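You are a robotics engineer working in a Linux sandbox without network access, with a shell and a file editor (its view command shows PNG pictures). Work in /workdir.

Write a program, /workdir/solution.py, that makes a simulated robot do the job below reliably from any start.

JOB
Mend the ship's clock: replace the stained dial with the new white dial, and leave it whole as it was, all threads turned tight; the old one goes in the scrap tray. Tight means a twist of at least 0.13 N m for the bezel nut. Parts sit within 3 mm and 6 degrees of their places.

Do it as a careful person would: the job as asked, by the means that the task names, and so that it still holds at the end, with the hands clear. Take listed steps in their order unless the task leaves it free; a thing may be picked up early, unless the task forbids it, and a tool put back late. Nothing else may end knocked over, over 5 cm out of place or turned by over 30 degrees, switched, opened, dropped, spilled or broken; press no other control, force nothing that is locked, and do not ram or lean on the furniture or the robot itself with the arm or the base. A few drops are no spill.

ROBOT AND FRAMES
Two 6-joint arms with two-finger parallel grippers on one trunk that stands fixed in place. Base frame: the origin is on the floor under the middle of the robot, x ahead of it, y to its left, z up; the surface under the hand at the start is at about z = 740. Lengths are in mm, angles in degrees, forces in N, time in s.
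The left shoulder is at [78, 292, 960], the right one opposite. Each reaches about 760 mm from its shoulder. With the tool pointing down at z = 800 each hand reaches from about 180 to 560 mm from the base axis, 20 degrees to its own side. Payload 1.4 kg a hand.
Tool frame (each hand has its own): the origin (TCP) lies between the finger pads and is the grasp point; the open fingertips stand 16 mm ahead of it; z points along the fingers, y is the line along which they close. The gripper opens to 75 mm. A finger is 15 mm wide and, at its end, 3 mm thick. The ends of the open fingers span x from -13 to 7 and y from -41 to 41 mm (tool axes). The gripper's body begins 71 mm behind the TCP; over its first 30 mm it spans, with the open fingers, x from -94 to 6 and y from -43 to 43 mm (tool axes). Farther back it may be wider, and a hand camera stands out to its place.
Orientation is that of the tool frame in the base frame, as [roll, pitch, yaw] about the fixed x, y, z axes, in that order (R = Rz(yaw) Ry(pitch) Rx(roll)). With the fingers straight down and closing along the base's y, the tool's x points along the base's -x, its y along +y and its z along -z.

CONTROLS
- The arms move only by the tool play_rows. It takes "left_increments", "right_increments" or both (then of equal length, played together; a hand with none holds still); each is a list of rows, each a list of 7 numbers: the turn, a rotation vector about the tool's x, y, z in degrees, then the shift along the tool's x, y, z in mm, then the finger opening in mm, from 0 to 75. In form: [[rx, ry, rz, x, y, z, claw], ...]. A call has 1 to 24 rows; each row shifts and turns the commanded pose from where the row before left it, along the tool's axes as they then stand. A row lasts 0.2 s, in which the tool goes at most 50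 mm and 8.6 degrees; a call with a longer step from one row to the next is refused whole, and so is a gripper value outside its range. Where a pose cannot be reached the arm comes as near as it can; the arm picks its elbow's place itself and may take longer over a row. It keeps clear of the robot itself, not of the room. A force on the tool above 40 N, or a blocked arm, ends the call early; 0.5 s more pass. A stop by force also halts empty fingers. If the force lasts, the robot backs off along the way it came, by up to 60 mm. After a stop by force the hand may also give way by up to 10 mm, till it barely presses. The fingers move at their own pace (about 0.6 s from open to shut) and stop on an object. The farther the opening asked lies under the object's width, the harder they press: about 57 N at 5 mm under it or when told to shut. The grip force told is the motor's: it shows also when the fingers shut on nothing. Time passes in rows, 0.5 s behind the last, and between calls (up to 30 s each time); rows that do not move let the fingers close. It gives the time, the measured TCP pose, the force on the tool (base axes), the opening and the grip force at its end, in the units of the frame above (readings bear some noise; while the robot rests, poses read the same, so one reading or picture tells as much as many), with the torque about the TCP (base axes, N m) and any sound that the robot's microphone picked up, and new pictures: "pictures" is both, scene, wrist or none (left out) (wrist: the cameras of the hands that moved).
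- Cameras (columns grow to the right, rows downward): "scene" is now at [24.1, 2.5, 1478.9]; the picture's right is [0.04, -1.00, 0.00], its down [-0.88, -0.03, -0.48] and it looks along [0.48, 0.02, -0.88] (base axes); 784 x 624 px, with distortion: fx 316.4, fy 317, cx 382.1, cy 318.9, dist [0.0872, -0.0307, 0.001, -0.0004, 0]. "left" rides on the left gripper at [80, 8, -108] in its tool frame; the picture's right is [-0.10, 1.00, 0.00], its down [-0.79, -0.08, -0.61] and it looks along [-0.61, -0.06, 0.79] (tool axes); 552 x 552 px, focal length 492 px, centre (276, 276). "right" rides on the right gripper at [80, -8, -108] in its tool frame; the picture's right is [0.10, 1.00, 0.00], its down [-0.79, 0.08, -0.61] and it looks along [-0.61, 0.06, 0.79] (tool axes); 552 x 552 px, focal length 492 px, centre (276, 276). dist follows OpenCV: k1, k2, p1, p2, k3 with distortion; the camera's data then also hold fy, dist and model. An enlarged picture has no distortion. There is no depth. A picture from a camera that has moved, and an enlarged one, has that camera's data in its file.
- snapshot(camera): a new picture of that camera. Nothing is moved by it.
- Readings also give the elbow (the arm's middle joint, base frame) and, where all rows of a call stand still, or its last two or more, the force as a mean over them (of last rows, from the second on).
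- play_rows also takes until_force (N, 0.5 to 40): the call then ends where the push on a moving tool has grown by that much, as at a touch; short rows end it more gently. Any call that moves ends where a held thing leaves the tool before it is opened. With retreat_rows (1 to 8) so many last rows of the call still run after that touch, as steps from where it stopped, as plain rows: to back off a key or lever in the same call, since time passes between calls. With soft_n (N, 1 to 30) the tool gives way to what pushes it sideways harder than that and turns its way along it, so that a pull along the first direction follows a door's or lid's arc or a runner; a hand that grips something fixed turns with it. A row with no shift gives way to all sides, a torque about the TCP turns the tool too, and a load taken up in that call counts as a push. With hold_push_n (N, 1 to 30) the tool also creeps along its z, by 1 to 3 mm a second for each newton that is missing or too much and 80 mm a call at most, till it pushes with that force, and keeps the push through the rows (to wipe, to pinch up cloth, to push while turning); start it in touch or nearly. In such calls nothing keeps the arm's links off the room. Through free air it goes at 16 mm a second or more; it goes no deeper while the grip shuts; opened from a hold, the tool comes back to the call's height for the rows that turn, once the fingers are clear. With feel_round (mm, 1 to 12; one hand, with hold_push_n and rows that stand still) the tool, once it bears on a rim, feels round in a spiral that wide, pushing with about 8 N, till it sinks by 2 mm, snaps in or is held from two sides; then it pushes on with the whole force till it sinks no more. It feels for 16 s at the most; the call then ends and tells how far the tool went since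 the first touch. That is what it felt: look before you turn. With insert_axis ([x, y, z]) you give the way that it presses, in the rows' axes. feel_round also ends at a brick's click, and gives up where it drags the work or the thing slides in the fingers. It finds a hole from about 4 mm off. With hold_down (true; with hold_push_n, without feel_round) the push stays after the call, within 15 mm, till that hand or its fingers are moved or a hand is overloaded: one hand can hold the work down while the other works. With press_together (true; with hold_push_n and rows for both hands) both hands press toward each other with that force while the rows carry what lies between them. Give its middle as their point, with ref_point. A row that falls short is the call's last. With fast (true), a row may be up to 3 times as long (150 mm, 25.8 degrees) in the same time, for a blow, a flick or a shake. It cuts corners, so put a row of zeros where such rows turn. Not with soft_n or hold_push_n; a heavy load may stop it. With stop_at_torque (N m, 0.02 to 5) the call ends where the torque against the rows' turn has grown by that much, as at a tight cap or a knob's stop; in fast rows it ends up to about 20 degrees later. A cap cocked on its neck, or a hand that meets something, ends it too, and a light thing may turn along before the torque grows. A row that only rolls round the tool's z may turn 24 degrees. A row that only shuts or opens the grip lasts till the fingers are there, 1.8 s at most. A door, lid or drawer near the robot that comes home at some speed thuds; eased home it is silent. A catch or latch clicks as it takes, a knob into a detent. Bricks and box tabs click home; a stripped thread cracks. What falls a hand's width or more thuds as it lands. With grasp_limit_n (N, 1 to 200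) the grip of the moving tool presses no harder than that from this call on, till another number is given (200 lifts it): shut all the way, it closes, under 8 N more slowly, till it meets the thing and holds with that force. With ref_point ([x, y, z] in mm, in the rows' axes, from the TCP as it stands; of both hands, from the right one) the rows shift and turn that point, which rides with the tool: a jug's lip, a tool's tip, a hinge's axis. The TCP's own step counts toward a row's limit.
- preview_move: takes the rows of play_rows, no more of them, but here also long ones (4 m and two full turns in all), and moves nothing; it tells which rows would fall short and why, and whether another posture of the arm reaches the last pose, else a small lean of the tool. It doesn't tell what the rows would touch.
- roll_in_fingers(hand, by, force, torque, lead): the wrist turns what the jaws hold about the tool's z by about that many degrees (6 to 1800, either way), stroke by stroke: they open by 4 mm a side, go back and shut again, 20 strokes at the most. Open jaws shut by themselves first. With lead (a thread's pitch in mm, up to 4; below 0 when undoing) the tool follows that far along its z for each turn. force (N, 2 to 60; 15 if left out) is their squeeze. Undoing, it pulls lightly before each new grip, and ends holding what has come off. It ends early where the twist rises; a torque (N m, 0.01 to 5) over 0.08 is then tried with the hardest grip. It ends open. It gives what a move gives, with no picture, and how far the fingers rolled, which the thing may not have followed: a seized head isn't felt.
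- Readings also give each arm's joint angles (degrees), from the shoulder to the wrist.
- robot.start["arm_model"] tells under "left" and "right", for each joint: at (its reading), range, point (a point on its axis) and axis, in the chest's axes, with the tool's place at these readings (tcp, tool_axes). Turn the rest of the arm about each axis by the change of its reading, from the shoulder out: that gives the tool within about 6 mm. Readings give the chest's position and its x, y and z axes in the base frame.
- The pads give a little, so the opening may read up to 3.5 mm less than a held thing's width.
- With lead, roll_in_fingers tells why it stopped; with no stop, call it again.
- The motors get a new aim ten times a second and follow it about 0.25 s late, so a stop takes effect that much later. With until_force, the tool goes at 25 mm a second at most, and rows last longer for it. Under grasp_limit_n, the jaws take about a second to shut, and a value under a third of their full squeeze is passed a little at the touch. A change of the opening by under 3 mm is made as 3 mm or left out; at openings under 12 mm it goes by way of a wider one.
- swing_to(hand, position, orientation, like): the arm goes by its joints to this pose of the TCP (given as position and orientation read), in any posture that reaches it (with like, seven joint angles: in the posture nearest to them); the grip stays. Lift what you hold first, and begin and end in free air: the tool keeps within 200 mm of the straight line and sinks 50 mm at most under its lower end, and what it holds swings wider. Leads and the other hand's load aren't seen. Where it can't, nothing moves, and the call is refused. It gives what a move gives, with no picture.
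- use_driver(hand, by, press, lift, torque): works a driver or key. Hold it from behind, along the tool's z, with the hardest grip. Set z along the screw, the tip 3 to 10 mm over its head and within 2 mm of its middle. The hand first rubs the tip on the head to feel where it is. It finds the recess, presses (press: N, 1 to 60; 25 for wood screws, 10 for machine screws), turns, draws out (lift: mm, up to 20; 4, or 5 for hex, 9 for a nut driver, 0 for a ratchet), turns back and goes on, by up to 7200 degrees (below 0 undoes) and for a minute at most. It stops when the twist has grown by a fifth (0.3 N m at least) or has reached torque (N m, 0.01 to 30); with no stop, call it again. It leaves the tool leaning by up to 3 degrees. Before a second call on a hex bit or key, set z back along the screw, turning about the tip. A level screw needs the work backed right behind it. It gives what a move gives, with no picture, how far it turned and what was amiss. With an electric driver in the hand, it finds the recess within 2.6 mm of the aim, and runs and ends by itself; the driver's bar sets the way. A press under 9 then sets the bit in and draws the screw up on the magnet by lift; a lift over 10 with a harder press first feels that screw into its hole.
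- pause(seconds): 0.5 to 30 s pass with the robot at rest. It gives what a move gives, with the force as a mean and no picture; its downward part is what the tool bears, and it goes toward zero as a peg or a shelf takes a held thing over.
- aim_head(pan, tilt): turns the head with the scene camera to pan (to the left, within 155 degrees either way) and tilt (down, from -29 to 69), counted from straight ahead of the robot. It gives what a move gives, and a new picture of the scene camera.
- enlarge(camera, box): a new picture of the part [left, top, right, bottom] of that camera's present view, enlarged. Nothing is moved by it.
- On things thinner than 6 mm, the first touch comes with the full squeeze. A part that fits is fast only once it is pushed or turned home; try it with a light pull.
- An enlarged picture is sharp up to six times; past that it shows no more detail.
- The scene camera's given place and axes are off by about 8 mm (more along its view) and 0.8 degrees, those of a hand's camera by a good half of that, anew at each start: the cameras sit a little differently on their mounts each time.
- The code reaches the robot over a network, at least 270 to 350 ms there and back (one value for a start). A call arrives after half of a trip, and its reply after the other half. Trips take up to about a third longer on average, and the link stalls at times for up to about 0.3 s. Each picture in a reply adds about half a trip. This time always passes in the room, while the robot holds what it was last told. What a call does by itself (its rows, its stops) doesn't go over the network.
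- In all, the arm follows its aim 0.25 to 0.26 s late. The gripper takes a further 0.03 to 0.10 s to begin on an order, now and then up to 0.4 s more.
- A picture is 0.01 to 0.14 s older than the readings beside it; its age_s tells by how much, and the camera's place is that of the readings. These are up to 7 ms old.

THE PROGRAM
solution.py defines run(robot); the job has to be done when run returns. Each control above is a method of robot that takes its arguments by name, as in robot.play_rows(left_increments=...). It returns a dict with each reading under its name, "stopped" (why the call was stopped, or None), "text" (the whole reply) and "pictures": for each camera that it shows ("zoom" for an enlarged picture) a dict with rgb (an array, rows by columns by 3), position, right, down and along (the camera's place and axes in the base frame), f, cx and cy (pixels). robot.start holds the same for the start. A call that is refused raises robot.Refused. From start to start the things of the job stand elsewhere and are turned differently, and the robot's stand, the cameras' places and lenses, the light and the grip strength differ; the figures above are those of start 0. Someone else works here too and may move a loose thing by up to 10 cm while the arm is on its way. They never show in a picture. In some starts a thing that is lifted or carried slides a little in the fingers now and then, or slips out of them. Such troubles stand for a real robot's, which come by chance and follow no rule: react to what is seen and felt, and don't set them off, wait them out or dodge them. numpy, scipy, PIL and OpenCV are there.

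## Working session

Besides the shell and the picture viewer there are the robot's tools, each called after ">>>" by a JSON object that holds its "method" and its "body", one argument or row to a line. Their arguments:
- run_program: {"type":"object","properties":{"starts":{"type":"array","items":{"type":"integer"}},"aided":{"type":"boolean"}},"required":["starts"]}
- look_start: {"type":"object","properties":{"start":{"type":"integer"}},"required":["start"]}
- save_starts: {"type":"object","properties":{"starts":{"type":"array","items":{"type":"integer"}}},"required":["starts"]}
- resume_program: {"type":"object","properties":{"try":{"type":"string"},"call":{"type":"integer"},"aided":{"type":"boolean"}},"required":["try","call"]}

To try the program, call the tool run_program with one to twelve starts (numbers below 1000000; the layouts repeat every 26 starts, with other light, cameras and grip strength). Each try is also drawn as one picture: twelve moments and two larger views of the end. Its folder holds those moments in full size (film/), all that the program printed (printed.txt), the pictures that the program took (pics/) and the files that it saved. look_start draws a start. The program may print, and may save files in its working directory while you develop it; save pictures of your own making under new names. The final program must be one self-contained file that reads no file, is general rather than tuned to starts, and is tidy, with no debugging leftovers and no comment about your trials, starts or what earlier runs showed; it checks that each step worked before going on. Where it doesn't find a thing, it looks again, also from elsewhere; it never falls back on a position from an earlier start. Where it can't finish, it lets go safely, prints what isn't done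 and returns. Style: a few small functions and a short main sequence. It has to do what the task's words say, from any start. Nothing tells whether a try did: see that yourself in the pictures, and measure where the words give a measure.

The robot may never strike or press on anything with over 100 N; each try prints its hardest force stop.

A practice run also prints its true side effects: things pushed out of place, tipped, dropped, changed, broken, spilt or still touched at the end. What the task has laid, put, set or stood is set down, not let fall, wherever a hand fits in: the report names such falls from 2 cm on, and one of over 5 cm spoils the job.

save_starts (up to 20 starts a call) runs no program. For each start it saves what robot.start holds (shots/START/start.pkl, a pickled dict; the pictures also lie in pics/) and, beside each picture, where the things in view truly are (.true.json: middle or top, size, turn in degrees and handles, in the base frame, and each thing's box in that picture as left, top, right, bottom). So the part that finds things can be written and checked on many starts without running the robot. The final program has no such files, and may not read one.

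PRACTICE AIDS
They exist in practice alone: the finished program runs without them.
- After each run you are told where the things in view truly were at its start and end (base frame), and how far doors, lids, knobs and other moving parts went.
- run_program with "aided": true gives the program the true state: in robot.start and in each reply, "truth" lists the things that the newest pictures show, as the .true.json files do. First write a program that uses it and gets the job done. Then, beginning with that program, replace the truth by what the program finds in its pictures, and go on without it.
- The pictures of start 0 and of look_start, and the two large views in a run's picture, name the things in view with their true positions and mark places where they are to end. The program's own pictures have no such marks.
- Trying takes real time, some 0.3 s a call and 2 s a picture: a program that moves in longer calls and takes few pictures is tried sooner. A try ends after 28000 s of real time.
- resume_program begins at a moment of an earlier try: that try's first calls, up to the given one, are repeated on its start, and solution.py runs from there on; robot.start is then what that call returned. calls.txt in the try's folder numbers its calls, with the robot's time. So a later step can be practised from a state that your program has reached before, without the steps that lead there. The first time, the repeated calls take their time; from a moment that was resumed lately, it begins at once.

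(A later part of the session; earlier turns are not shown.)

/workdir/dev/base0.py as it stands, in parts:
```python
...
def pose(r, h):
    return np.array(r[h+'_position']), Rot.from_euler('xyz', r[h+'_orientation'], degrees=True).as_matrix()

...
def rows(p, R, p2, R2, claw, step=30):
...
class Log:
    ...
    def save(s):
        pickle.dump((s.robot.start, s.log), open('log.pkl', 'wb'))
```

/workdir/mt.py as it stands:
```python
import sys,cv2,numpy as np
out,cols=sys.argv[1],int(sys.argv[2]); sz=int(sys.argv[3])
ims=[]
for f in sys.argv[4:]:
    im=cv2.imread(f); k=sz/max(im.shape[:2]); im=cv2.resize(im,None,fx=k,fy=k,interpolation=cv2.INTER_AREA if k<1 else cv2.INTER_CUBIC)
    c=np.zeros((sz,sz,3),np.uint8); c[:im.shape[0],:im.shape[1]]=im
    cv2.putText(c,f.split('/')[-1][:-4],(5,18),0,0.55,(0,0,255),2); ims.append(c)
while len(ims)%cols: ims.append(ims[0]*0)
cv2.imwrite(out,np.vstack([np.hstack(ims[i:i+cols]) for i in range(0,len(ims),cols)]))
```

```bash
cd /workdir; ls runs/007_start13; head -42 runs/007_start13/printed.txt | cut -c1-150
```

```text
calls.txt
film
film.png
log.pkl
pics
printed.txt
solution.py
go [280, -300, 1000] 2.1 [283.1, -300.6, 999.6] [-179.8, 0.1, 179.9] [-2.0, 1.2, -2.2] [0.0, -1.2, 0.0, 101.3, 79.7, 90.2, 0.1] None
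go [400, 150, 880] 4.4 [399.1, 148.8, 881.6] [-180.0, 0.0, 179.9] [5.5, -1.9, 0.1] [21.6, 33.7, 0.0, 83.3, 63.0, 90.0, 21.5] None
zero 5.5 [399.7, 149.3, 881.3] [-180.0, 0.0, -179.9] [0.5, 0.4, 0.1] [21.4, 33.7, 0.0, 83.3, 62.9, 90.0, 21.5] None
zero 6.6 [399.7, 149.3, 881.3] [-180.0, 0.0, -179.9] [-0.6, 0.2, -0.9] [21.4, 33.7, 0.0, 83.3, 62.9, 90.0, 21.5] None
pause 9.4 [399.7, 149.3, 881.3] [-180.0, 0.0, -179.9] [-0.1, 0.8, 1.0] [21.4, 33.7, 0.0, 83.3, 62.9, 90.0, 21.5] None
ax3 +1 10.6 [399.1, 149.6, 880.1] [-180.0, 0.0, -179.9] [0.0, -0.3, 0.6] [21.4, 33.7, 0.0, 83.6, 62.7, 90.0, 21.5] None
ax3 +1 11.8 [398.2, 149.2, 879.7] [-180.0, -0.1, 180.0] [3.1, -1.3, 1.1] [21.5, 33.7, 0.0, 83.8, 62.6, 90.0, 21.5] None
ax3 +1 12.8 [396.1, 149.8, 877.8] [179.9, -0.3, 180.0] [-0.2, 1.3, -0.1] [21.5, 33.5, 0.0, 84.5, 62.3, 90.0, 21.5] None
ax3 +1 13.9 [396.0, 149.9, 878.2] [179.9, -0.2, 180.0] [2.0, -1.0, 0.5] [21.5, 33.4, 0.0, 84.7, 62.2, 90.0, 21.5] None
ax3 +1 15.0 [394.9, 149.9, 878.4] [179.9, -0.2, 180.0] [2.7, -0.3, 0.2] [21.6, 33.1, 0.0, 85.0, 62.1, 90.0, 21.6] None
ax3 +1 16.1 [394.8, 150.6, 877.8] [179.9, -0.2, -179.9] [6.3, -1.9, -0.2] [21.5, 33.1, 0.0, 85.2, 62.0, 90.0, 21.5] None
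ax3 -1 17.2 [394.7, 150.2, 877.6] [179.9, -0.3, 180.0] [1.6, -0.4, 0.7] [21.6, 33.1, 0.0, 85.2, 62.0, 90.0, 21.6] None
ax3 -1 18.4 [394.8, 150.5, 877.6] [179.9, -0.3, 180.0] [0.5, -0.2, 0.2] [21.5, 33.1, 0.0, 85.2, 62.0, 90.0, 21.6] None
ax3 -1 19.5 [395.6, 150.3, 878.4] [180.0, -0.2, 180.0] [-1.1, 0.4, -0.9] [21.5, 33.1, 0.0, 85.0, 62.0, 90.0, 21.6] None
ax3 -1 20.6 [398.5, 149.4, 880.2] [-179.8, 0.3, -179.9] [-2.6, 0.8, -1.1] [21.5, 33.2, 0.0, 84.4, 62.1, 90.0, 21.5] None
ax3 -1 21.7 [399.0, 149.2, 880.3] [-179.9, 0.3, -179.9] [-1.9, 0.8, 0.2] [21.5, 33.4, 0.0, 84.1, 62.2, 90.0, 21.6] None
ax3 -1 22.9 [399.1, 149.0, 880.2] [-179.9, 0.3, -179.9] [-5.6, 1.6, -0.7] [21.5, 33.4, 0.0, 84.0, 62.2, 90.0, 21.6] None
ax4 +1 23.9 [400.0, 149.6, 880.1] [-179.8, 0.4, -179.8] [0.0, -0.3, 0.2] [21.4, 33.5, 0.0, 83.9, 62.2, 90.0, 21.5] None
ax4 +1 25.0 [400.1, 149.8, 880.0] [-179.8, 0.3, -179.8] [0.8, -1.0, -0.6] [21.3, 33.5, 0.0, 83.9, 62.2, 90.0, 21.5] None
ax4 +1 26.1 [400.3, 150.9, 880.0] [-179.9, 0.3, -179.8] [1.3, -0.9, -0.2] [21.2, 33.5, 0.0, 83.9, 62.3, 90.0, 21.4] None
ax4 +1 27.2 [400.8, 152.1, 880.0] [-179.9, 0.3, -179.8] [0.2, -0.4, 0.4] [21.0, 33.5, 0.0, 83.9, 62.3, 90.0, 21.2] None
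ax4 +1 28.2 [400.7, 152.8, 879.9] [-179.9, 0.3, -179.8] [6.2, -2.8, 0.7] [20.9, 33.5, 0.0, 84.0, 62.2, 90.0, 21.1] None
ax4 +1 29.3 [400.5, 153.1, 879.5] [-179.9, 0.2, -179.8] [1.0, -0.7, -0.1] [20.9, 33.5, 0.0, 84.0, 62.3, 90.0, 21.1] None
ax4 -1 30.4 [400.5, 153.1, 879.5] [-179.9, 0.2, -179.8] [1.2, -1.0, 0.3] [20.9, 33.5, 0.0, 84.0, 62.3, 90.0, 21.1] None
ax4 -1 31.5 [399.8, 152.4, 879.9] [-179.9, 0.1, -179.9] [-0.6, -1.0, -1.7] [21.0, 33.5, 0.0, 84.0, 62.4, 90.0, 21.2] None
ax4 -1 32.5 [399.7, 152.1, 879.8] [-179.9, 0.1, -179.9] [-0.5, -0.2, -0.5] [21.1, 33.5, 0.0, 84.0, 62.4, 90.0, 21.2] None
ax4 -1 33.6 [399.5, 151.4, 879.5] [180.0, 0.1, -179.9] [-0.6, 0.8, 0.4] [21.2, 33.5, 0.0, 84.0, 62.4, 90.0, 21.2] None
ax4 -1 34.8 [399.5, 151.1, 879.6] [-179.9, 0.1, -179.9] [-0.8, 0.8, 0.0] [21.2, 33.5, 0.0, 84.0, 62.4, 90.0, 21.3] None
ax4 -1 35.9 [399.4, 150.9, 879.6] [-179.9, 0.1, -179.9] [-1.7, 0.2, -1.1] [21.2, 33.5, 0.0, 84.0, 62.4, 90.0, 21.3] None
ax5 +1 37.0 [399.4, 150.9, 879.6] [-179.9, 0.1, -179.9] [0.1, 1.2, -0.5] [21.2, 33.5, 0.0, 84.0, 62.4, 90.0, 21.3] None
ax5 +1 38.0 [399.9, 150.6, 879.5] [-179.9, 0.2, -179.9] [1.7, 0.3, 0.7] [21.2, 33.6, 0.0, 83.9, 62.3, 90.0, 21.3] None
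ax5 +1 39.1 [400.2, 150.8, 879.0] [-179.9, 0.2, -179.9] [0.0, -0.4, 0.5] [21.2, 33.7, 0.0, 83.9, 62.2, 90.0, 21.3] None
ax5 +1 40.2 [400.9, 150.2, 878.3] [-179.8, 0.3, -179.9] [0.0, -0.4, 0.0] [21.3, 33.7, 0.0, 83.9, 61.9, 90.0, 21.3] None
ax5 +1 41.4 [401.0, 150.0, 877.5] [-179.8, 0.4, -179.9] [-0.1, 0.0, 0.6] [21.3, 33.8, 0.0, 84.1, 61.7, 90.0, 21.3] None
ax5 +1 42.4 [401.1, 150.1, 876.8] [-179.8, 0.4, -179.9] [-0.5, 0.1, 0.8] [21.3, 33.8, 0.0, 84.2, 61.5, 90.0, 21.3] None
ax5 -1 43.5 [401.0, 150.1, 876.9] [-179.8, 0.4, -180.0] [-0.2, 1.0, 0.6] [21.3, 33.8, 0.0, 84.2, 61.6, 90.0, 21.3] None
ax5 -1 44.6 [400.8, 150.2, 877.0] [-179.8, 0.4, -180.0] [-0.6, 0.0, 0.0] [21.3, 33.8, 0.0, 84.2, 61.6, 90.0, 21.3] None
ax5 -1 45.7 [400.1, 150.2, 877.2] [-179.9, 0.2, 180.0] [-0.7, -0.2, 0.4] [21.3, 33.8, 0.0, 84.2, 61.8, 90.0, 21.3] None
ax5 -1 46.8 [400.1, 150.0, 878.3] [-179.9, 0.2, 180.0] [-1.7, 1.1, -0.2] [21.3, 33.8, 0.0, 83.9, 62.1, 90.0, 21.4] None
ax5 -1 47.9 [399.6, 150.4, 878.5] [180.0, 0.1, -179.9] [-1.3, 1.1, -1.3] [21.3, 33.8, 0.0, 83.9, 62.2, 90.0, 21.3] None
ax5 -1 49.0 [399.3, 149.6, 879.3] [-180.0, 0.0, -179.9] [-1.3, 1.2, -2.9] [21.4, 33.7, 0.0, 83.8, 62.4, 90.0, 21.5] None
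ax0 +1 50.1 [400.9, 150.0, 880.7] [-179.6, 0.1, -179.8] [4.8, -2.1, -0.1] [21.1, 33.7, 0.0, 83.5, 62.5, 89.6, 21.4] None
```

```bash
cd /workdir; cat > dev/kin.py <<'E'
import numpy as np, pickle
from scipy.spatial.transform import Rotation as Rot
np.set_printoptions(precision=2, suppress=True, linewidth=160)
class Chain:
    def __init__(s, m, chest=(0,0,960.)):
        k=[0,1,3,4,5,6]
        s.at=np.array(m['at'])[k]; s.pt=np.array(m['point'])[k]+chest; s.ax=np.array(m['axis'])[k]
        s.ax/=np.linalg.norm(s.ax,axis=1)[:,None]
        s.rng=np.array(m['range'])[k]
        s.T0=np.eye(4); s.T0[:3,:3]=Rot.from_matrix(np.array(m['tool_axes']).T).as_matrix(); s.T0[:3,3]=np.array(m['tcp'])+chest
    def fk(s,q,jac=False):
        T=np.eye(4); A=[];P=[]
        for i in range(6):
            A.append(T[:3,:3]@s.ax[i]); P.append(T[:3,:3]@s.pt[i]+T[:3,3])
            R=Rot.from_rotvec(s.ax[i]*np.radians(q[i]-s.at[i])).as_matrix()
            E=np.eye(4);E[:3,:3]=R;E[:3,3]=s.pt[i]-R@s.pt[i]
            T=T@E
        T=T@s.T0
        if jac:
            A=np.array(A);P=np.array(P)
            return T,np.vstack([np.cross(A,T[:3,3]-P).T,A.T])*np.pi/180
        return T
    def ik(s,p,R,q=None):
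        q=np.array([0,30,80,60,90,0.]) if q is None else np.array(q,float)
        for it in range(60):
            T,J=s.fk(q,True)
            e=np.r_[p-T[:3,3],200*Rot.from_matrix(R@T[:3,:3].T).as_rotvec()]
            J[3:]*=200
            if np.abs(e).max()<0.01: break
            d=np.linalg.solve(J.T@J+0.05*np.eye(6),J.T@e)
            q=q+d*min(1,15/np.abs(d).max())
        return q,np.abs(e).max()
def down(yaw=0, pitch=0):
    return Rot.from_euler('z', yaw, degrees=True).as_matrix() @ Rot.from_euler('y', -pitch, degrees=True).as_matrix() @ np.diag([-1., 1, -1])
E
cat > dev/t1.py <<'E'
import sys; sys.path.insert(0,'dev')
from kin import *
st,log=pickle.load(open('runs/007_start13/log.pkl','rb'))
for h in ('left','right'):
    c=Chain(st['arm_model'][h])
    for n,k,r in log[:3]+log[-10:-8]:
        q=np.array(r[h+'_joint angles'])[[0,1,3,4,5,6]]
        T=c.fk(q); R=Rot.from_euler('xyz',r[h+'_orientation'],degrees=True).as_matrix()
        print(h,T[:3,3]-r[h+'_position'],np.degrees(Rot.from_matrix(T[:3,:3]@R.T).as_rotvec()))
import json
C={h:Chain(st['arm_model'][h]) for h in('left','right')}
for i in range(26):
    t=json.load(open(f'shots/{i}/pics/000_scene.true.json'))['things']
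    N=np.array([x['centre'][:2] for x in t if x['name']=='bezel nut']); w=[x['centre'][:2] for x in t if x['name']=='white dial'][0]
    tr=[x['centre'][:2] for x in t if x['name']=='scrap tray' and 'centre' in x][0]
    c=N.mean(0)
    d=lambda p:'%3d/%3d'%(np.hypot(p[0]-60,p[1]-300),np.hypot(p[0]-60,p[1]+300))
    print(i,c,'centre',d(c),'nuts',[d(n) for n in N],'white',d(w),'tray',d(tr))
for z in (760,800,835,870,900,950):
    o=[]
    for yaw in (0,45,90,110):
      for pitch in (0,15):
        for r in range(400,700,4):
            R=Rot.from_euler('y',-pitch,degrees=True).as_matrix()@down(yaw)
            q,e=C['left'].ik(np.array([60+r,300,z]),R,[0,40,60,60,90,-yaw])
            if e>.1 or q[2]<22: break
        o.append((yaw,pitch,r))
    print(z,o,q)
E
python3 dev/t1.py
```

```text
left [ 0.09  0.09 -0.08] [ 0.02 -0.03  0.1 ]
left [-0.   -0.39  0.03] [ 0. -0. -0.]
left [0.32 0.14 0.26] [-0.03 -0.09 -0.  ]
left [ 0.26 -0.14  0.1 ] [-0.04 -0.04  0.09]
left [-0.19 -0.71  0.2 ] [-0.01  0.05 -0.01]
right [-0.14  0.13 -0.06] [ 0.   -0.09 -0.  ]
right [-0.34  0.49  0.04] [ 0.01  0.01 -0.  ]
right [-0.34  0.49  0.04] [ 0.01  0.01 -0.  ]
right [-0.11  0.13 -0.07] [ 0.   -0.09  0.1 ]
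right [-0.11  0.13 -0.07] [ 0.   -0.09 -0.  ]
0 [374.33  79.  ] centre 384/492 nuts ['440/453', '404/563', '317/468'] white 570/796 tray 677/425
1 [481.67  67.  ] centre 481/559 nuts ['529/525', '511/630', '411/528'] white 431/732 tray 568/392
2 [385.67  73.  ] centre 396/495 nuts ['466/524', '351/542', '383/425'] white 233/647 tray 607/388
3 [386.67  40.  ] centre 417/471 nuts ['482/511', '361/510', '417/400'] white 339/638 tray 673/484
4 [320.33  -6.  ] centre 401/392 nuts ['450/334', '431/456', '331/397'] white 390/605 tray 677/425
5 [362.67 -26.33] centre 445/408 nuts ['503/369', '459/479', '380/385'] white 325/583 tray 648/376
6 [267.33 101.  ] centre 287/451 nuts ['354/410', '286/521', '235/431'] white 504/407 tray 648/376
7 [356.67 -37.33] centre 449/396 nuts ['508/359', '461/466', '385/372'] white 411/598 tray 648/376
8 [368.33  94.33] centre 370/500 nuts ['441/519', '332/555', '349/433'] white 285/650 tray 607/388
9 [402.67  44.33] centre 427/485 nuts ['495/521', '377/528', '419/415'] white 337/750 tray 607/388
10 [361.33  73.  ] centre 377/479 nuts ['443/457', '376/550', '322/439'] white 528/730 tray 677/425
11 [313.67  53.  ] centre 354/434 nuts ['423/443', '312/496', '337/373'] white 378/688 tray 607/388
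12 [434.33  72.33] centre 438/527 nuts ['508/538', '418/588', '396/464'] white 504/745 tray 673/484
13 [447.    46.67] centre 462/519 nuts ['527/511', '462/586', '406/467'] white 337/650 tray 607/388
14 [265.    42.67] centre 329/399 nuts ['396/405', '277/462', '325/339'] white 529/529 tray 607/388
15 [315.67   8.  ] centre 388/400 nuts ['458/398', '354/465', '361/345'] white 428/749 tray 648/376
16 [488.67  72.  ] centre 485/567 nuts ['544/553', '497/636', '421/519'] white 444/746 tray 673/484
17 [485.    83.33] centre 477/572 nuts ['489/509', '536/632', '413/581'] white 421/758 tray 673/484
18 [429.   117.33] centre 411/557 nuts ['457/515', '445/627', '340/535'] white 327/700 tray 639/436
19 [394.33  24.67] centre 433/466 nuts ['479/418', '464/534', '362/454'] white 508/731 tray 673/484
20 [433.  68.] centre 439/523 nuts ['498/579', '375/541', '452/457'] white 342/684 tray 677/425
21 [447.   9.] centre 484/495 nuts ['545/476', '493/565', '421/451'] white 231/489 tray 648/376
22 [364.33  47.  ] centre 395/461 nuts ['466/462', '370/526', '360/404'] white 372/686 tray 607/388
23 [348.33  34.  ] centre 392/441 nuts ['442/388', '421/507', '322/436'] white 381/678 tray 639/436
24 [345.67 114.  ] centre 340/502 nuts ['398/462', '359/573', '274/481'] white 215/644 tray 578/612
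25 [376.   -36.67] centre 461/411 nuts ['532/411', '440/476', '421/355'] white 392/578 tray 689/370
760 [(0, 0, 492), (0, 15, 556), (45, 0, 504), (45, 15, 568), (90, 0, 532), (90, 15, 596), (110, 0, 548), (110, 15, 612)] [  -4.26   86.9    13.78   64.17   88.91 -254.07]
800 [(0, 0, 488), (0, 15, 548), (45, 0, 500), (45, 15, 560), (90, 0, 528), (90, 15, 592), (110, 0, 544), (110, 15, 608)] [  -4.29   82.44   13.78   68.66   88.89 -254.11]
835 [(0, 0, 480), (0, 15, 544), (45, 0, 492), (45, 15, 556), (90, 0, 520), (90, 15, 588), (110, 0, 536), (110, 15, 600)] [  -4.36   75.11   20.61   69.32   88.87 -254.2 ]
870 [(0, 0, 472), (0, 15, 532), (45, 0, 484), (45, 15, 544), (90, 0, 512), (90, 15, 576), (110, 0, 528), (110, 15, 592)] [  -4.42   72.06   18.68   74.3    88.86 -254.26]
900 [(0, 0, 460), (0, 15, 524), (45, 0, 472), (45, 15, 536), (90, 0, 504), (90, 15, 568), (110, 0, 516), (110, 15, 584)] [  -4.49   71.01   13.78   80.13   88.84 -254.31]
950 [(0, 0, 440), (0, 15, 500), (45, 0, 452), (45, 15, 512), (90, 0, 480), (90, 15, 548), (110, 0, 496), (110, 15, 564)] [  -4.66   65.04   13.78   86.08   88.79 -254.47]
```

```bash
cd /workdir; cat > dev/e2.py <<'E'
def run(robot):
    L = Log(robot)
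    cmd = {h: pose(L.r, h) for h in ('left', 'right')}
    def show(tag, h='left'):
        r = L.r
        print(tag, r['time_s'], r[h+'_position'], r[h+'_orientation'], r[h+'_force'], r[h+'_joint angles'], r[h+'_width'], r['stopped'])
    def go(h, p2, R2, claw=75, pic=None, **k):
        p, R = cmd[h]
        rr = rows(p, R, np.array(p2, float), R2, claw) + [[0,0,0,0,0,0,claw]]*2
        for i in range(0, len(rr), 24):
            if pic and i+24 >= len(rr): k['pictures'] = pic
            L.play_rows(**{h+'_increments': rr[i:i+24]}, **k)
        cmd[h] = np.array(p2, float), R2
        show('go %s' % (p2,), h)
    T = robot.start['truth']
    c = np.mean([x['centre'] for x in T if x['name'] == 'bezel nut'], 0); c[2] = 0
    go('right', [280, -300, 1000], down())
    go('left', [250, 200, 900], down(), pic='wrist')
    go('left', [250, 200, 800], down(), pic='wrist')
    go('left', [250, 200, 800], down(), claw=40, pic='wrist')
    go('left', [250, 200, 800], down(), claw=20, pic='wrist')
    go('left', [250, 200, 800], down(), claw=0)
    go('left', [250, 200, 800], down(), claw=0, pic='wrist')
    L.enlarge(camera='left', box=[176, 150, 376, 350])
    go('left', [250, 200, 920], down())
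    for yaw in (0, -60, -110, 40):
        R = down(yaw)
        for back, z in ((75, 915), (40, 870)):
            go('left', c + R[:, 0]*back + [0, 0, z], R, pic='wrist')
    R = down(-30, 30)
    go('left', c + down(-30)[:, 0]*70 + [0, 0, 870], R, pic='wrist')
    L.enlarge(camera='left', box=[100, 0, 450, 350])
    go('left', c + down(-30)[:, 0]*110 + [0, 0, 830], R, pic='wrist')
    L.enlarge(camera='left', box=[100, 0, 450, 350])
    # fingers seen from the other hand
    go('left', [300, 60, 930], down(0), claw=30)
    go('right', [300, -90, 940], down(90, 30), pic='both')
    go('left', [300, 60, 930], down(-90), claw=30, pic='both')
    L.save()
E
cat dev/base0.py dev/e2.py > solution.py
```

```text
(no output)
```

>>> {"method": "run_program", "body": {
  "starts": [22],
  "aided": true
}}

```text
start 22: the program ran to its end; ended at 53 s after 24 calls; force stops 0; side effects: none; picture: runs/008_start22/film.png
truly, at the start (base frame, mm): clock case middle [370.0, 48.0, 783.0], turned -74.0 degrees; white dial middle [432.0, 277.0, 745.0], turned -8.0 degrees; glazed bezel middle [355.0, 44.0, 800.0], turned -74.0 degrees; hour hand middle [368.0, 57.0, 792.0], turned -74.0 degrees; minute hand middle [376.0, 35.0, 800.0], turned -74.0 degrees; bezel nut middle [415.0, -3.0, 822.0], turned -74.0 degrees; bezel nut middle [382.0, 116.0, 822.0], turned -74.0 degrees; bezel nut middle [296.0, 28.0, 822.0], turned -74.0 degrees; stained dial middle [366.0, 47.0, 789.0], turned -74.0 degrees; scrap tray top [430.0, -182.0, 744.0], turned -90.0 degrees; scrap tray middle [430.0, -182.0, 748.0], turned -90.0 degrees; ship clock leaflet middle [657.0, 7.0, 873.0], turned -92.0 degrees; rest saddle middle [367.0, 524.0, 759.0], turned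 -90.0 degrees; red lock knob middle [288.0, 522.0, 746.0], turned -90.0 degrees; tailstock middle [458.0, 519.0, 780.0], turned -90.0 degrees
truly, at the end (base frame, mm): clock case middle [370.0, 48.0, 783.0], turned -74.0 degrees; white dial middle [432.0, 277.0, 745.0], turned -8.0 degrees; glazed bezel middle [355.0, 44.0, 800.0], turned -74.0 degrees; hour hand middle [368.0, 57.0, 792.0], turned -74.0 degrees; minute hand middle [376.0, 35.0, 800.0], turned -74.0 degrees; bezel nut middle [415.0, -3.0, 822.0], turned -74.0 degrees; bezel nut middle [382.0, 116.0, 822.0], turned -74.0 degrees; bezel nut middle [296.0, 28.0, 822.0], turned -74.0 degrees; stained dial middle [366.0, 47.0, 789.0], turned -74.0 degrees; scrap tray top [430.0, -182.0, 744.0], turned -90.0 degrees; scrap tray middle [430.0, -182.0, 748.0], turned -90.0 degrees; ship clock leaflet middle [657.0, 7.0, 873.0], turned -92.0 degrees
49.1, 200.3, 799.9] [179.9, 0.1, -180.0] [0.3, 0.2, 0.7] [23.2, 11.9, 0.0, 136.7, 31.3, 90.1, 23.2] 40.0 None
go [250, 200, 800] 10.2 [249.1, 200.4, 799.9] [179.9, 0.1, -180.0] [0.2, 0.6, -0.7] [23.2, 11.9, 0.0, 136.7, 31.3, 90.1, 23.2] 19.9 None
go [250, 200, 800] 11.9 [249.1, 200.4, 799.9] [179.9, 0.1, -180.0] [0.5, 0.3, 0.0] [23.2, 11.9, 0.0, 136.7, 31.3, 90.1, 23.2] 0.0 None
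go [250, 200, 800] 13.3 [249.1, 200.4, 799.9] [179.9, 0.1, -180.0] [-0.6, 0.5, -0.1] [23.2, 11.9, 0.0, 136.7, 31.3, 90.1, 23.2] 0.0 None
go [250, 200, 920] 15.8 [249.1, 200.2, 919.0] [179.8, -0.2, -180.0] [0.3, 0.1, -0.4] [23.2, -2.0, 0.0, 120.6, 61.6, 90.1, 23.2] 74.8 None
go [289.33  47.   915.  ] 18.3 [288.1, 46.8, 916.1] [-179.6, 0.0, 179.9] [-0.4, 1.7, 0.1] [42.8, 22.9, 0.0, 91.6, 65.3, 89.7, 42.7] 74.8 None
go [324.33  47.   870.  ] 20.0 [321.9, 46.4, 870.1] [-179.8, -0.2, -179.9] [-1.2, 0.6, -1.1] [39.6, 31.2, 0.0, 89.9, 58.9, 89.7, 39.6] 74.8 None
go [326.83 111.95 915.  ] 23.1 [328.7, 109.8, 913.1] [179.9, 0.0, 120.1] [0.9, -0.7, 0.3] [38.2, 22.8, 0.0, 92.4, 64.8, 90.1, -21.7] 74.8 None
go [344.33  81.64 870.  ] 24.9 [343.4, 84.2, 870.5] [180.0, -0.2, 120.0] [-0.6, 0.5, -1.1] [39.8, 31.3, 0.0, 89.8, 59.1, 90.1, -20.2] 74.8 None
go [389.98 117.48 915.  ] 27.8 [389.6, 116.6, 911.3] [-179.8, -0.1, 70.0] [-0.9, -0.5, 0.4] [35.6, 26.9, 0.0, 86.9, 66.5, 90.1, -74.4] 74.8 None
go [378.01  84.59 870.  ] 29.6 [379.5, 84.2, 872.2] [179.7, 0.1, 69.9] [-0.4, -0.3, -0.1] [40.2, 30.9, 0.0, 89.9, 58.9, 90.0, -69.9] 74.8 None
go [306.88  -1.21 915.  ] 35.3 [308.1, -0.4, 912.8] [179.9, -0.2, -139.9] [-2.6, 3.2, -1.4] [43.9, 27.8, 0.0, 85.2, 67.0, 89.8, 84.0] 74.8 None
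go [333.69  21.29 870.  ] 37.1 [335.5, 20.8, 873.2] [-179.6, 0.0, -139.9] [-0.7, 0.4, 0.5] [39.0, 30.8, 0.0, 89.8, 59.0, 90.0, 79.2] 74.8 None
go [303.71  82.   870.  ] 40.6 [304.6, 82.4, 868.6] [179.8, 29.7, 150.3] [1.2, -0.5, 0.2] [43.6, 2.0, 0.0, 131.3, 17.8, 97.1, 12.1] 74.8 None
go [269.07 102.   830.  ] 42.8 [270.3, 101.8, 828.9] [179.9, 29.7, 149.9] [0.3, -1.4, -0.6] [45.7, -0.2, 0.0, 144.5, 7.0, 97.7, 13.6] 74.8 None
go [300, 60, 930] 45.9 [300.2, 60.8, 928.6] [179.9, 0.3, 179.5] [-1.8, 1.7, -1.7] [40.2, 22.5, 0.0, 89.2, 68.1, 90.2, 39.7] 30.1 None
go [300, -90, 940] 49.9 [300.2, -91.9, 939.6] [179.8, 29.7, -90.8] [-0.4, -1.4, -0.2] [34.3, 0.0, 0.0, 114.7, 47.3, 66.0, -51.0] 75.0 None
go [300, 60, 930] 53.0 [301.5, 60.0, 929.1] [-179.9, 0.2, 119.5] [0.6, -0.8, 0.1] [46.6, 25.1, 0.0, 85.3, 69.4, 89.9, -14.0] 30.1 None
```

```bash
cd /workdir; P=runs/008_start22/pics; ls $P/*.png | xargs -n1 basename | tr '\n' ' '; python3 mt.py tmp/a.png 4 414 $(ls $P/*.png | sed -n 4,19p); python3 mt.py tmp/b.png 3 552 $(ls $P/*.png | sed -n 19,28p)
```

```text
000_left.png 000_right.png 000_scene.png 002_left.png 003_left.png 005_left.png 006_left.png 009_left.png 010_zoom.png 012_left.png 014_left.png 015_left.png 016_left.png 018_left.png 019_left.png 020_left.png 022_left.png 023_left.png 025_zoom.png 026_left.png 027_zoom.png 030_right.png 030_scene.png 031_left.png 031_scene.png 
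```

View /workdir/tmp/a.png

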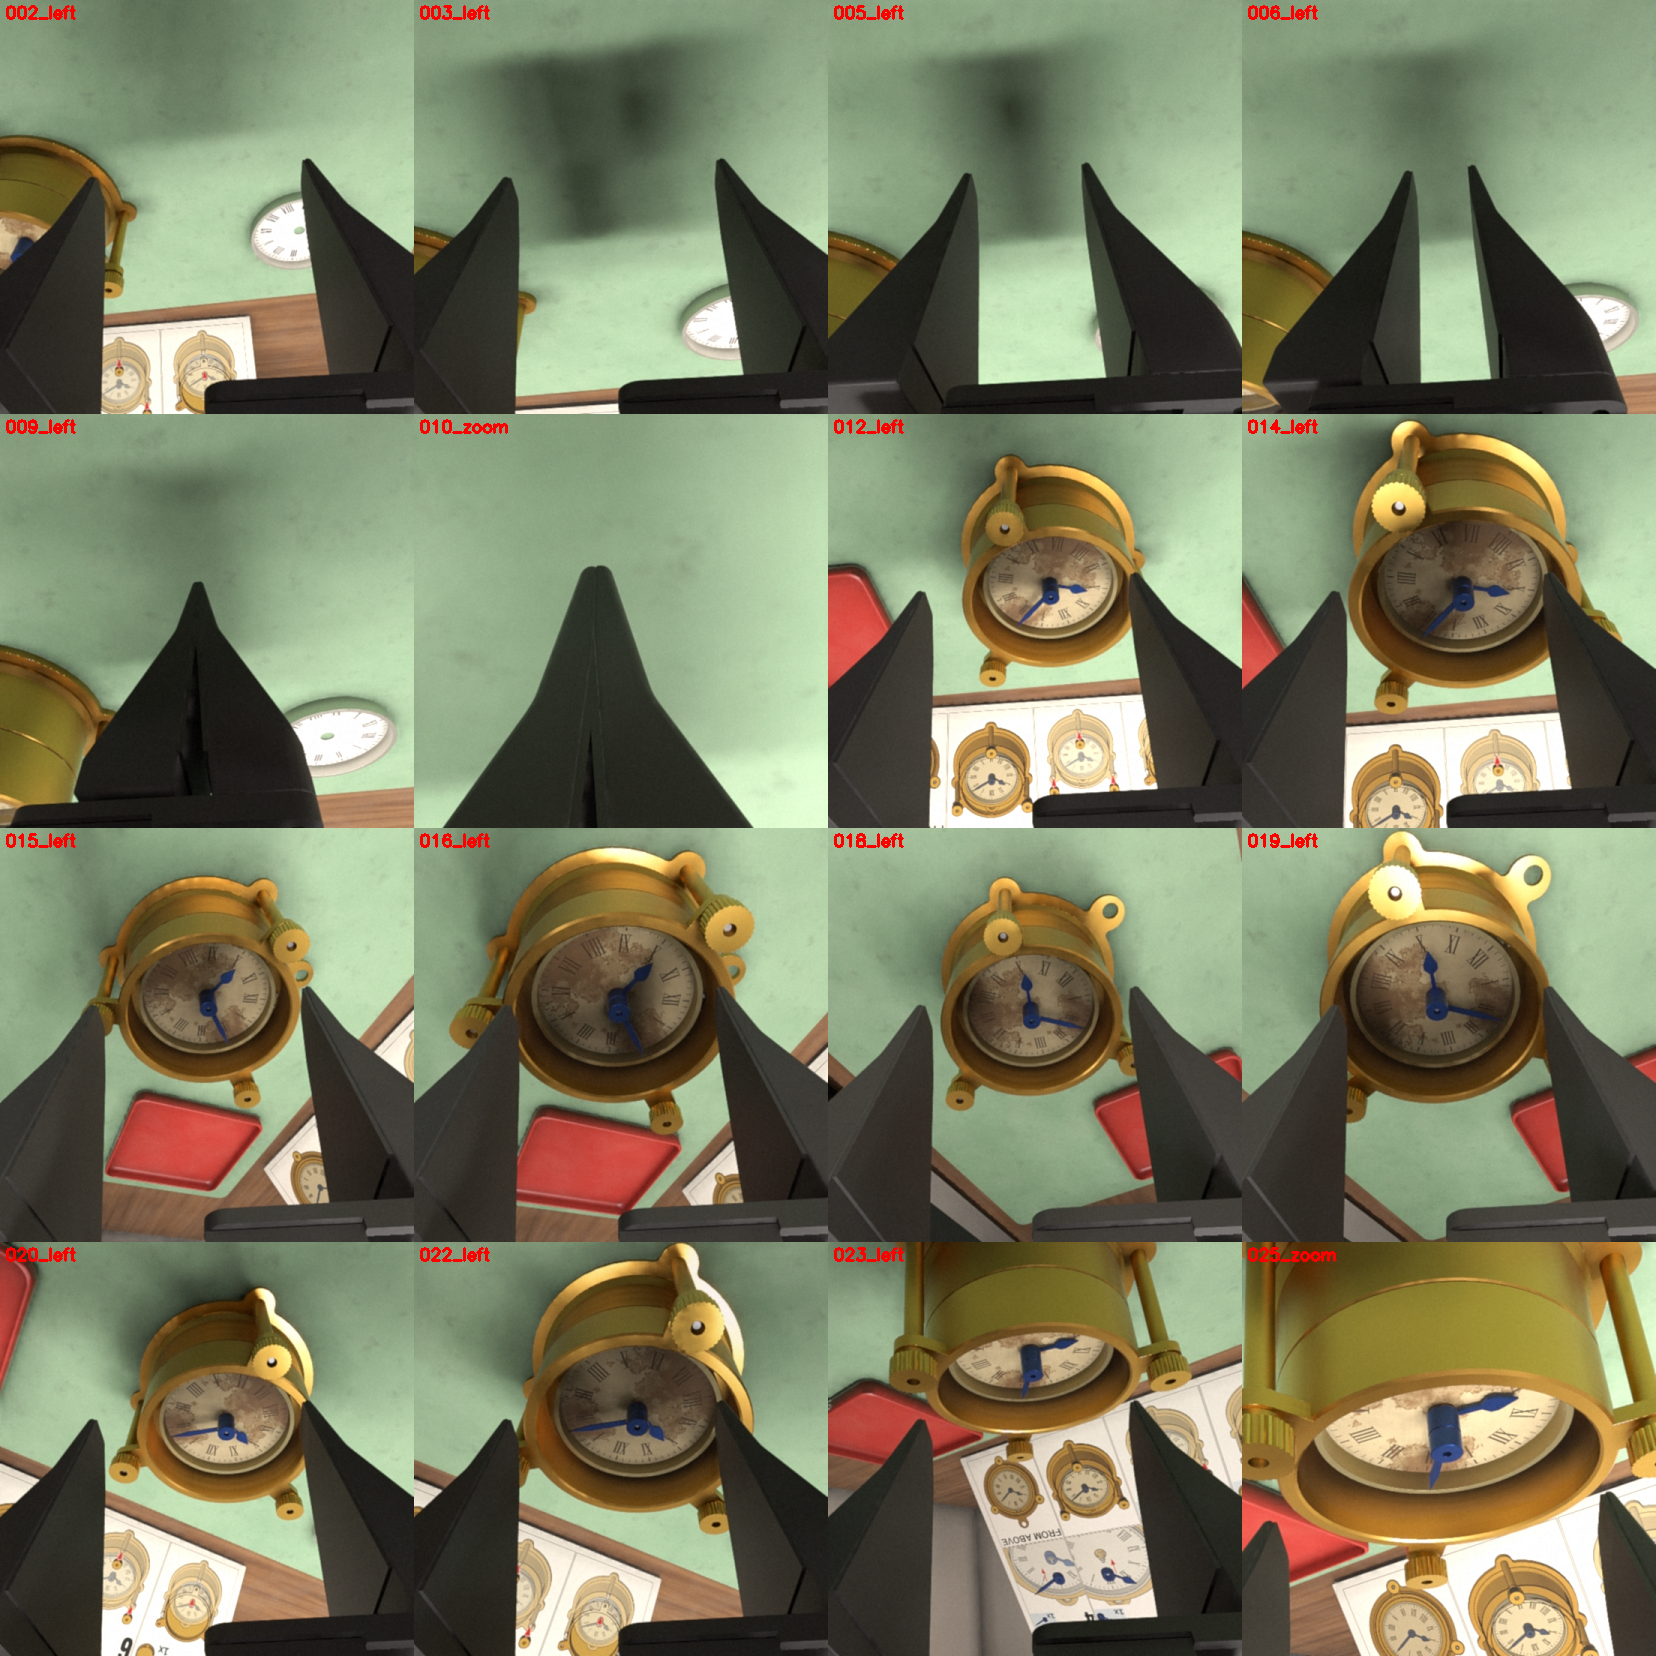

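View /workdir/tmp/b.png

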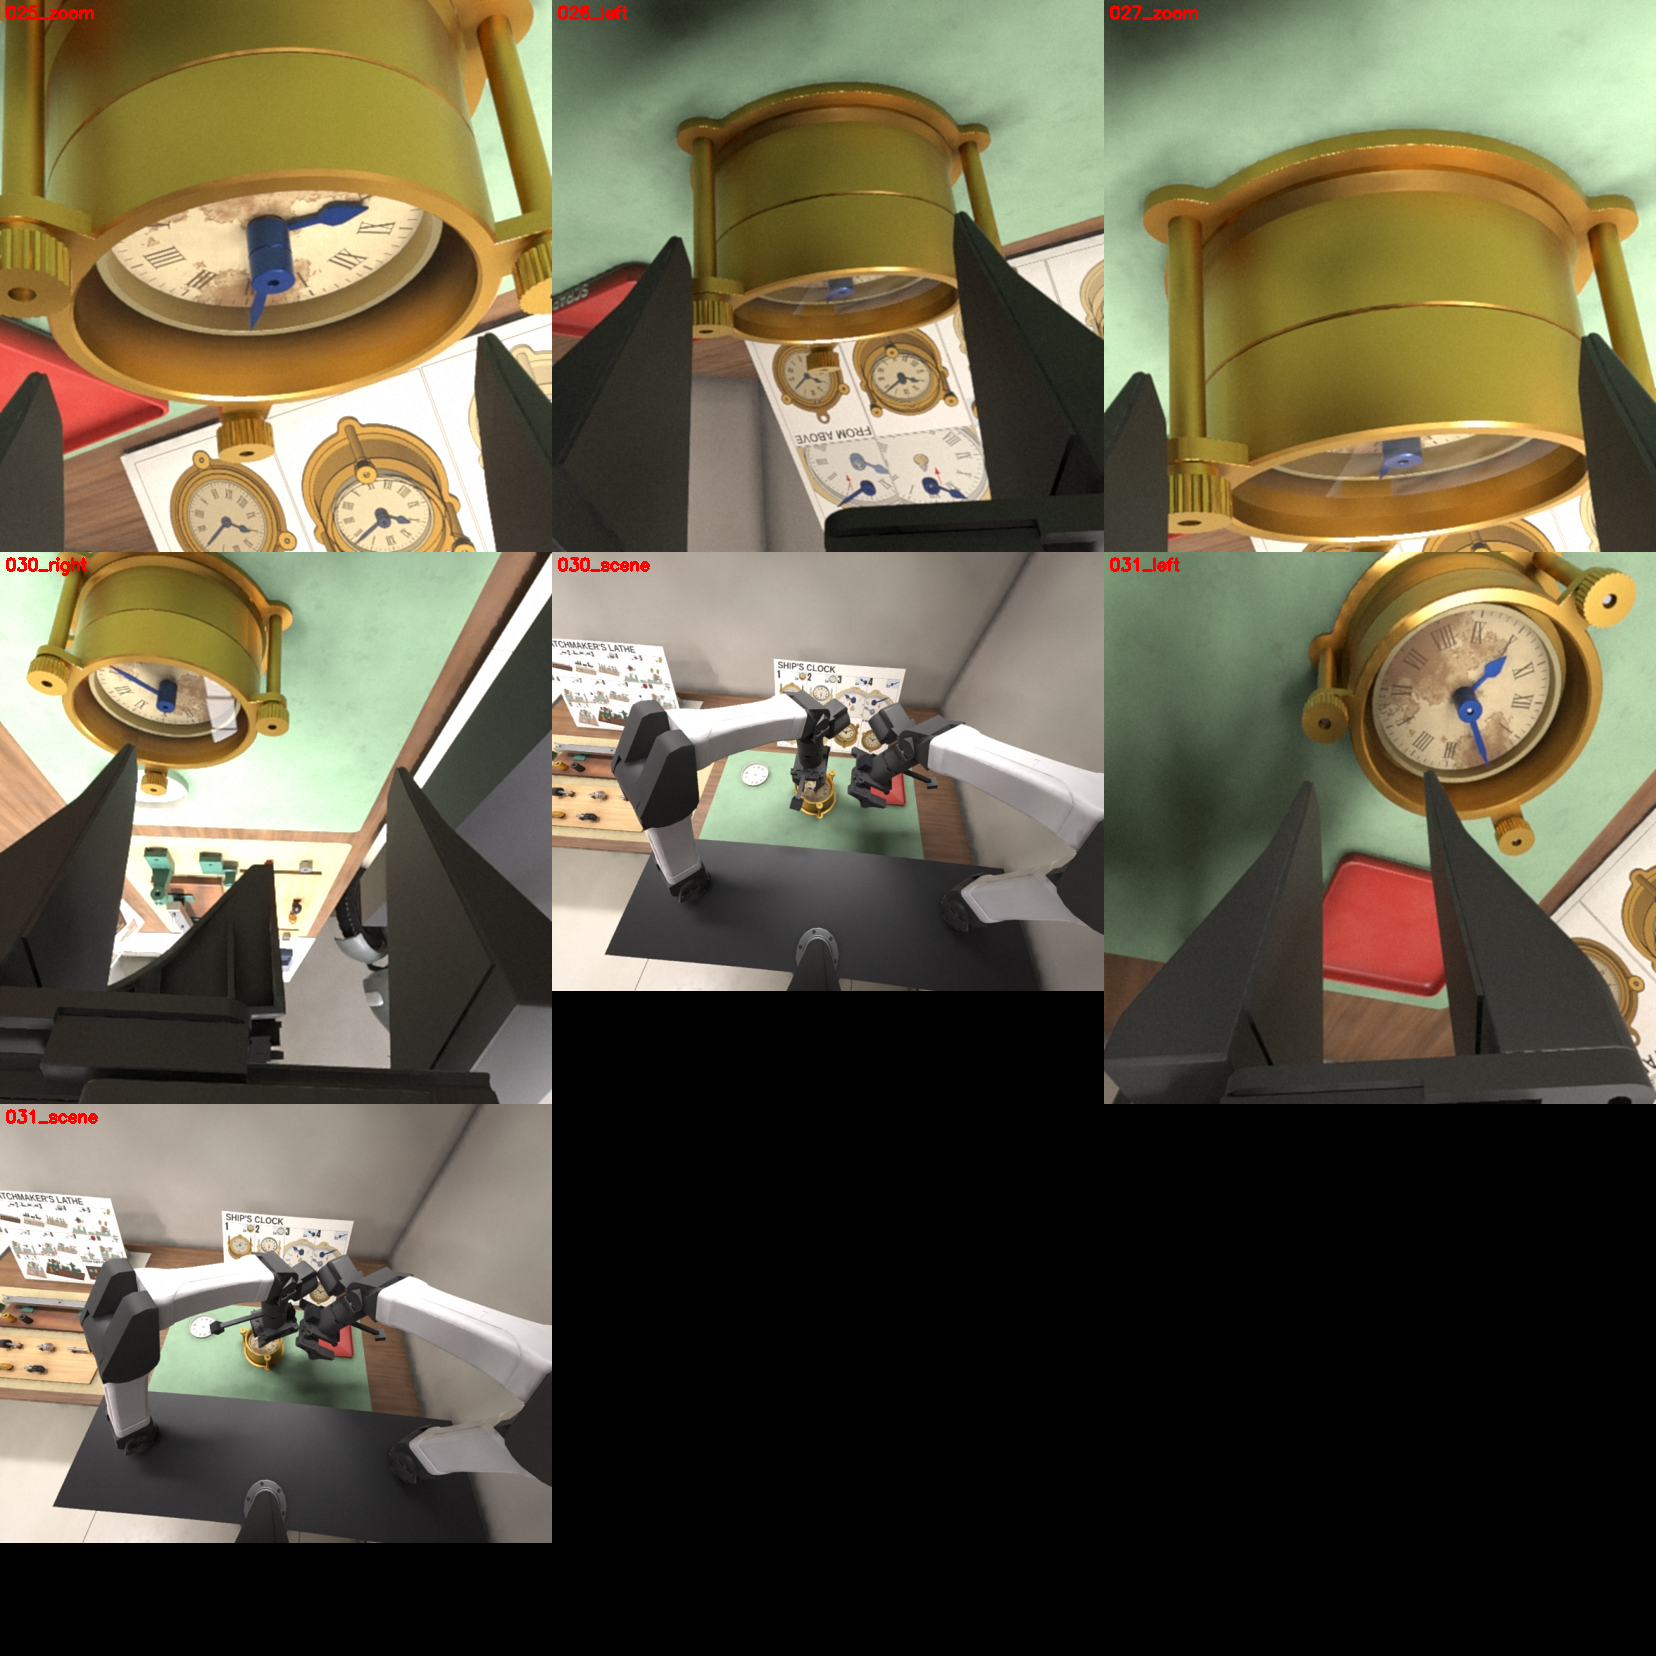

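```bash
cd /workdir; python3 - <<'E'
import pickle,json,numpy as np
np.set_printoptions(precision=3,suppress=True,linewidth=150)
st,log=pickle.load(open('runs/008_start22/log.pkl','rb'))
print(st.keys())
for n,k,r in log[6:8]:
    print(n,list(r.keys()))
    for c,p in r['pictures'].items(): print(c,{a:b for a,b in p.items() if a!='rgb'})
print(log[7][2]['text'])
D={}
for i in range(26):
    t=json.load(open(f'shots/{i}/pics/000_scene.true.json'))['things']
    N=np.array([x['centre'] for x in t if x['name']=='bezel nut']);c=N.mean(0)
    a=np.radians(t[0]['yaw']);R=np.array([[np.cos(a),-np.sin(a)],[np.sin(a),np.cos(a)]])
    for j,x in enumerate(t[:9]):
        if x['name']!='white dial': D.setdefault((j,x['name']),[]).append(list(R.T@(np.array(x['centre'][:2])-c[:2]))+[x['centre'][2]]+x['size']+[x['yaw']-t[0]['yaw']])
for k,v in D.items(): print(k,len(v),np.mean(v,0),np.std(v,0))
E
```

```text
dict_keys(['stopped', 'text', 'time_s', 'left_position', 'left_orientation', 'left_force', 'left_wrist_torque', 'left_width', 'left_grip_force', 'left_joint angles', 'left_elbow', 'right_position', 'right_orientation', 'right_force', 'right_wrist_torque', 'right_width', 'right_grip_force', 'right_joint angles', 'right_elbow', 'chest position', 'chest axes', 'head pan, tilt', 'truth', 'pictures', 'arm_model'])
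play_rows ['stopped', 'text', 'time_s', 'left_position', 'left_orientation', 'left_force', 'left_mean force', 'left_wrist_torque', 'left_width', 'left_grip_force', 'left_joint angles', 'left_elbow', 'right_position', 'right_orientation', 'right_force', 'right_mean force', 'right_wrist_torque', 'right_width', 'right_grip_force', 'right_joint angles', 'right_elbow', "left joints allow a turn about the tool's z of", 'chest position', 'chest axes', 'head pan, tilt', 'truth', 'pictures']
left {'position': array([168.3, 208.4, 907.3]), 'right': array([0.097, 0.995, 0.001]), 'down': array([ 0.786, -0.077,  0.614]), 'along': array([ 0.611, -0.058, -0.789]), 'f': 492.2, 'cx': 276.0, 'cy': 276.0, 'age_s': 0.017}
enlarge ['stopped', 'text', '2.76 times; it has an f, cx and cy of its own', 'truth', 'pictures']
zoom {'position': array([168.3, 208.4, 907.3]), 'right': array([0.097, 0.995, 0.001]), 'down': array([ 0.786, -0.077,  0.614]), 'along': array([ 0.611, -0.058, -0.789]), 'f': 1358.6, 'cx': 276.0, 'cy': 347.8, 'age_s': 0.036}
2.76 times; it has an f, cx and cy of its own
(0, 'clock case') 26 [  0.019   5.512 783.    145.    174.     86.      0.   ] [0.322 0.375 0.    0.    0.    0.    0.   ]
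(2, 'glazed bezel') 26 [ -0.017  -9.802 800.    141.    140.     32.      0.   ] [0.331 0.217 0.    0.    0.    0.    0.   ]
(3, 'hour hand') 25 [ -8.682   5.553 792.     30.     24.      9.      0.   ] [0.345 0.29  0.    0.    0.    0.    0.   ]
(4, 'minute hand') 25 [ 14.452   7.61  800.     42.     28.      8.      0.   ] [0.385 0.353 0.    0.    0.    0.    0.   ]
(5, 'bezel nut') 26 [ 56.836  35.471 822.     20.     19.     13.      0.   ] [23.688  0.282  0.     0.     0.     0.     0.   ]
(6, 'bezel nut') 26 [-59.119  31.513 822.     20.     19.     13.      0.   ] [11.816 20.473  0.     0.     0.     0.     0.   ]
(7, 'bezel nut') 25 [ -0.092 -71.092 822.     20.     19.     13.      0.   ] [0.408 0.203 0.    0.    0.    0.    0.   ]
(8, 'stained dial') 25 [ -0.036   1.774 789.     97.    100.     11.      0.   ] [0.337 0.282 0.    0.    0.    0.    0.   ]
(3, 'minute hand') 1 [ 14.522   7.364 800.     42.     28.      8.      0.   ] [0. 0. 0. 0. 0. 0. 0.]
(4, 'bezel nut') 1 [ 61.658  35.721 822.     20.     19.     13.      0.   ] [0. 0. 0. 0. 0. 0. 0.]
(7, 'stained dial') 1 [ -0.093   1.33  789.     97.    100.     11.      0.   ] [0. 0. 0. 0. 0. 0. 0.]
(8, 'steel clamp nut') 1 [-437.836 -189.671  747.      22.      21.      14.       4.   ] [0. 0. 0. 0. 0. 0. 0.]
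```

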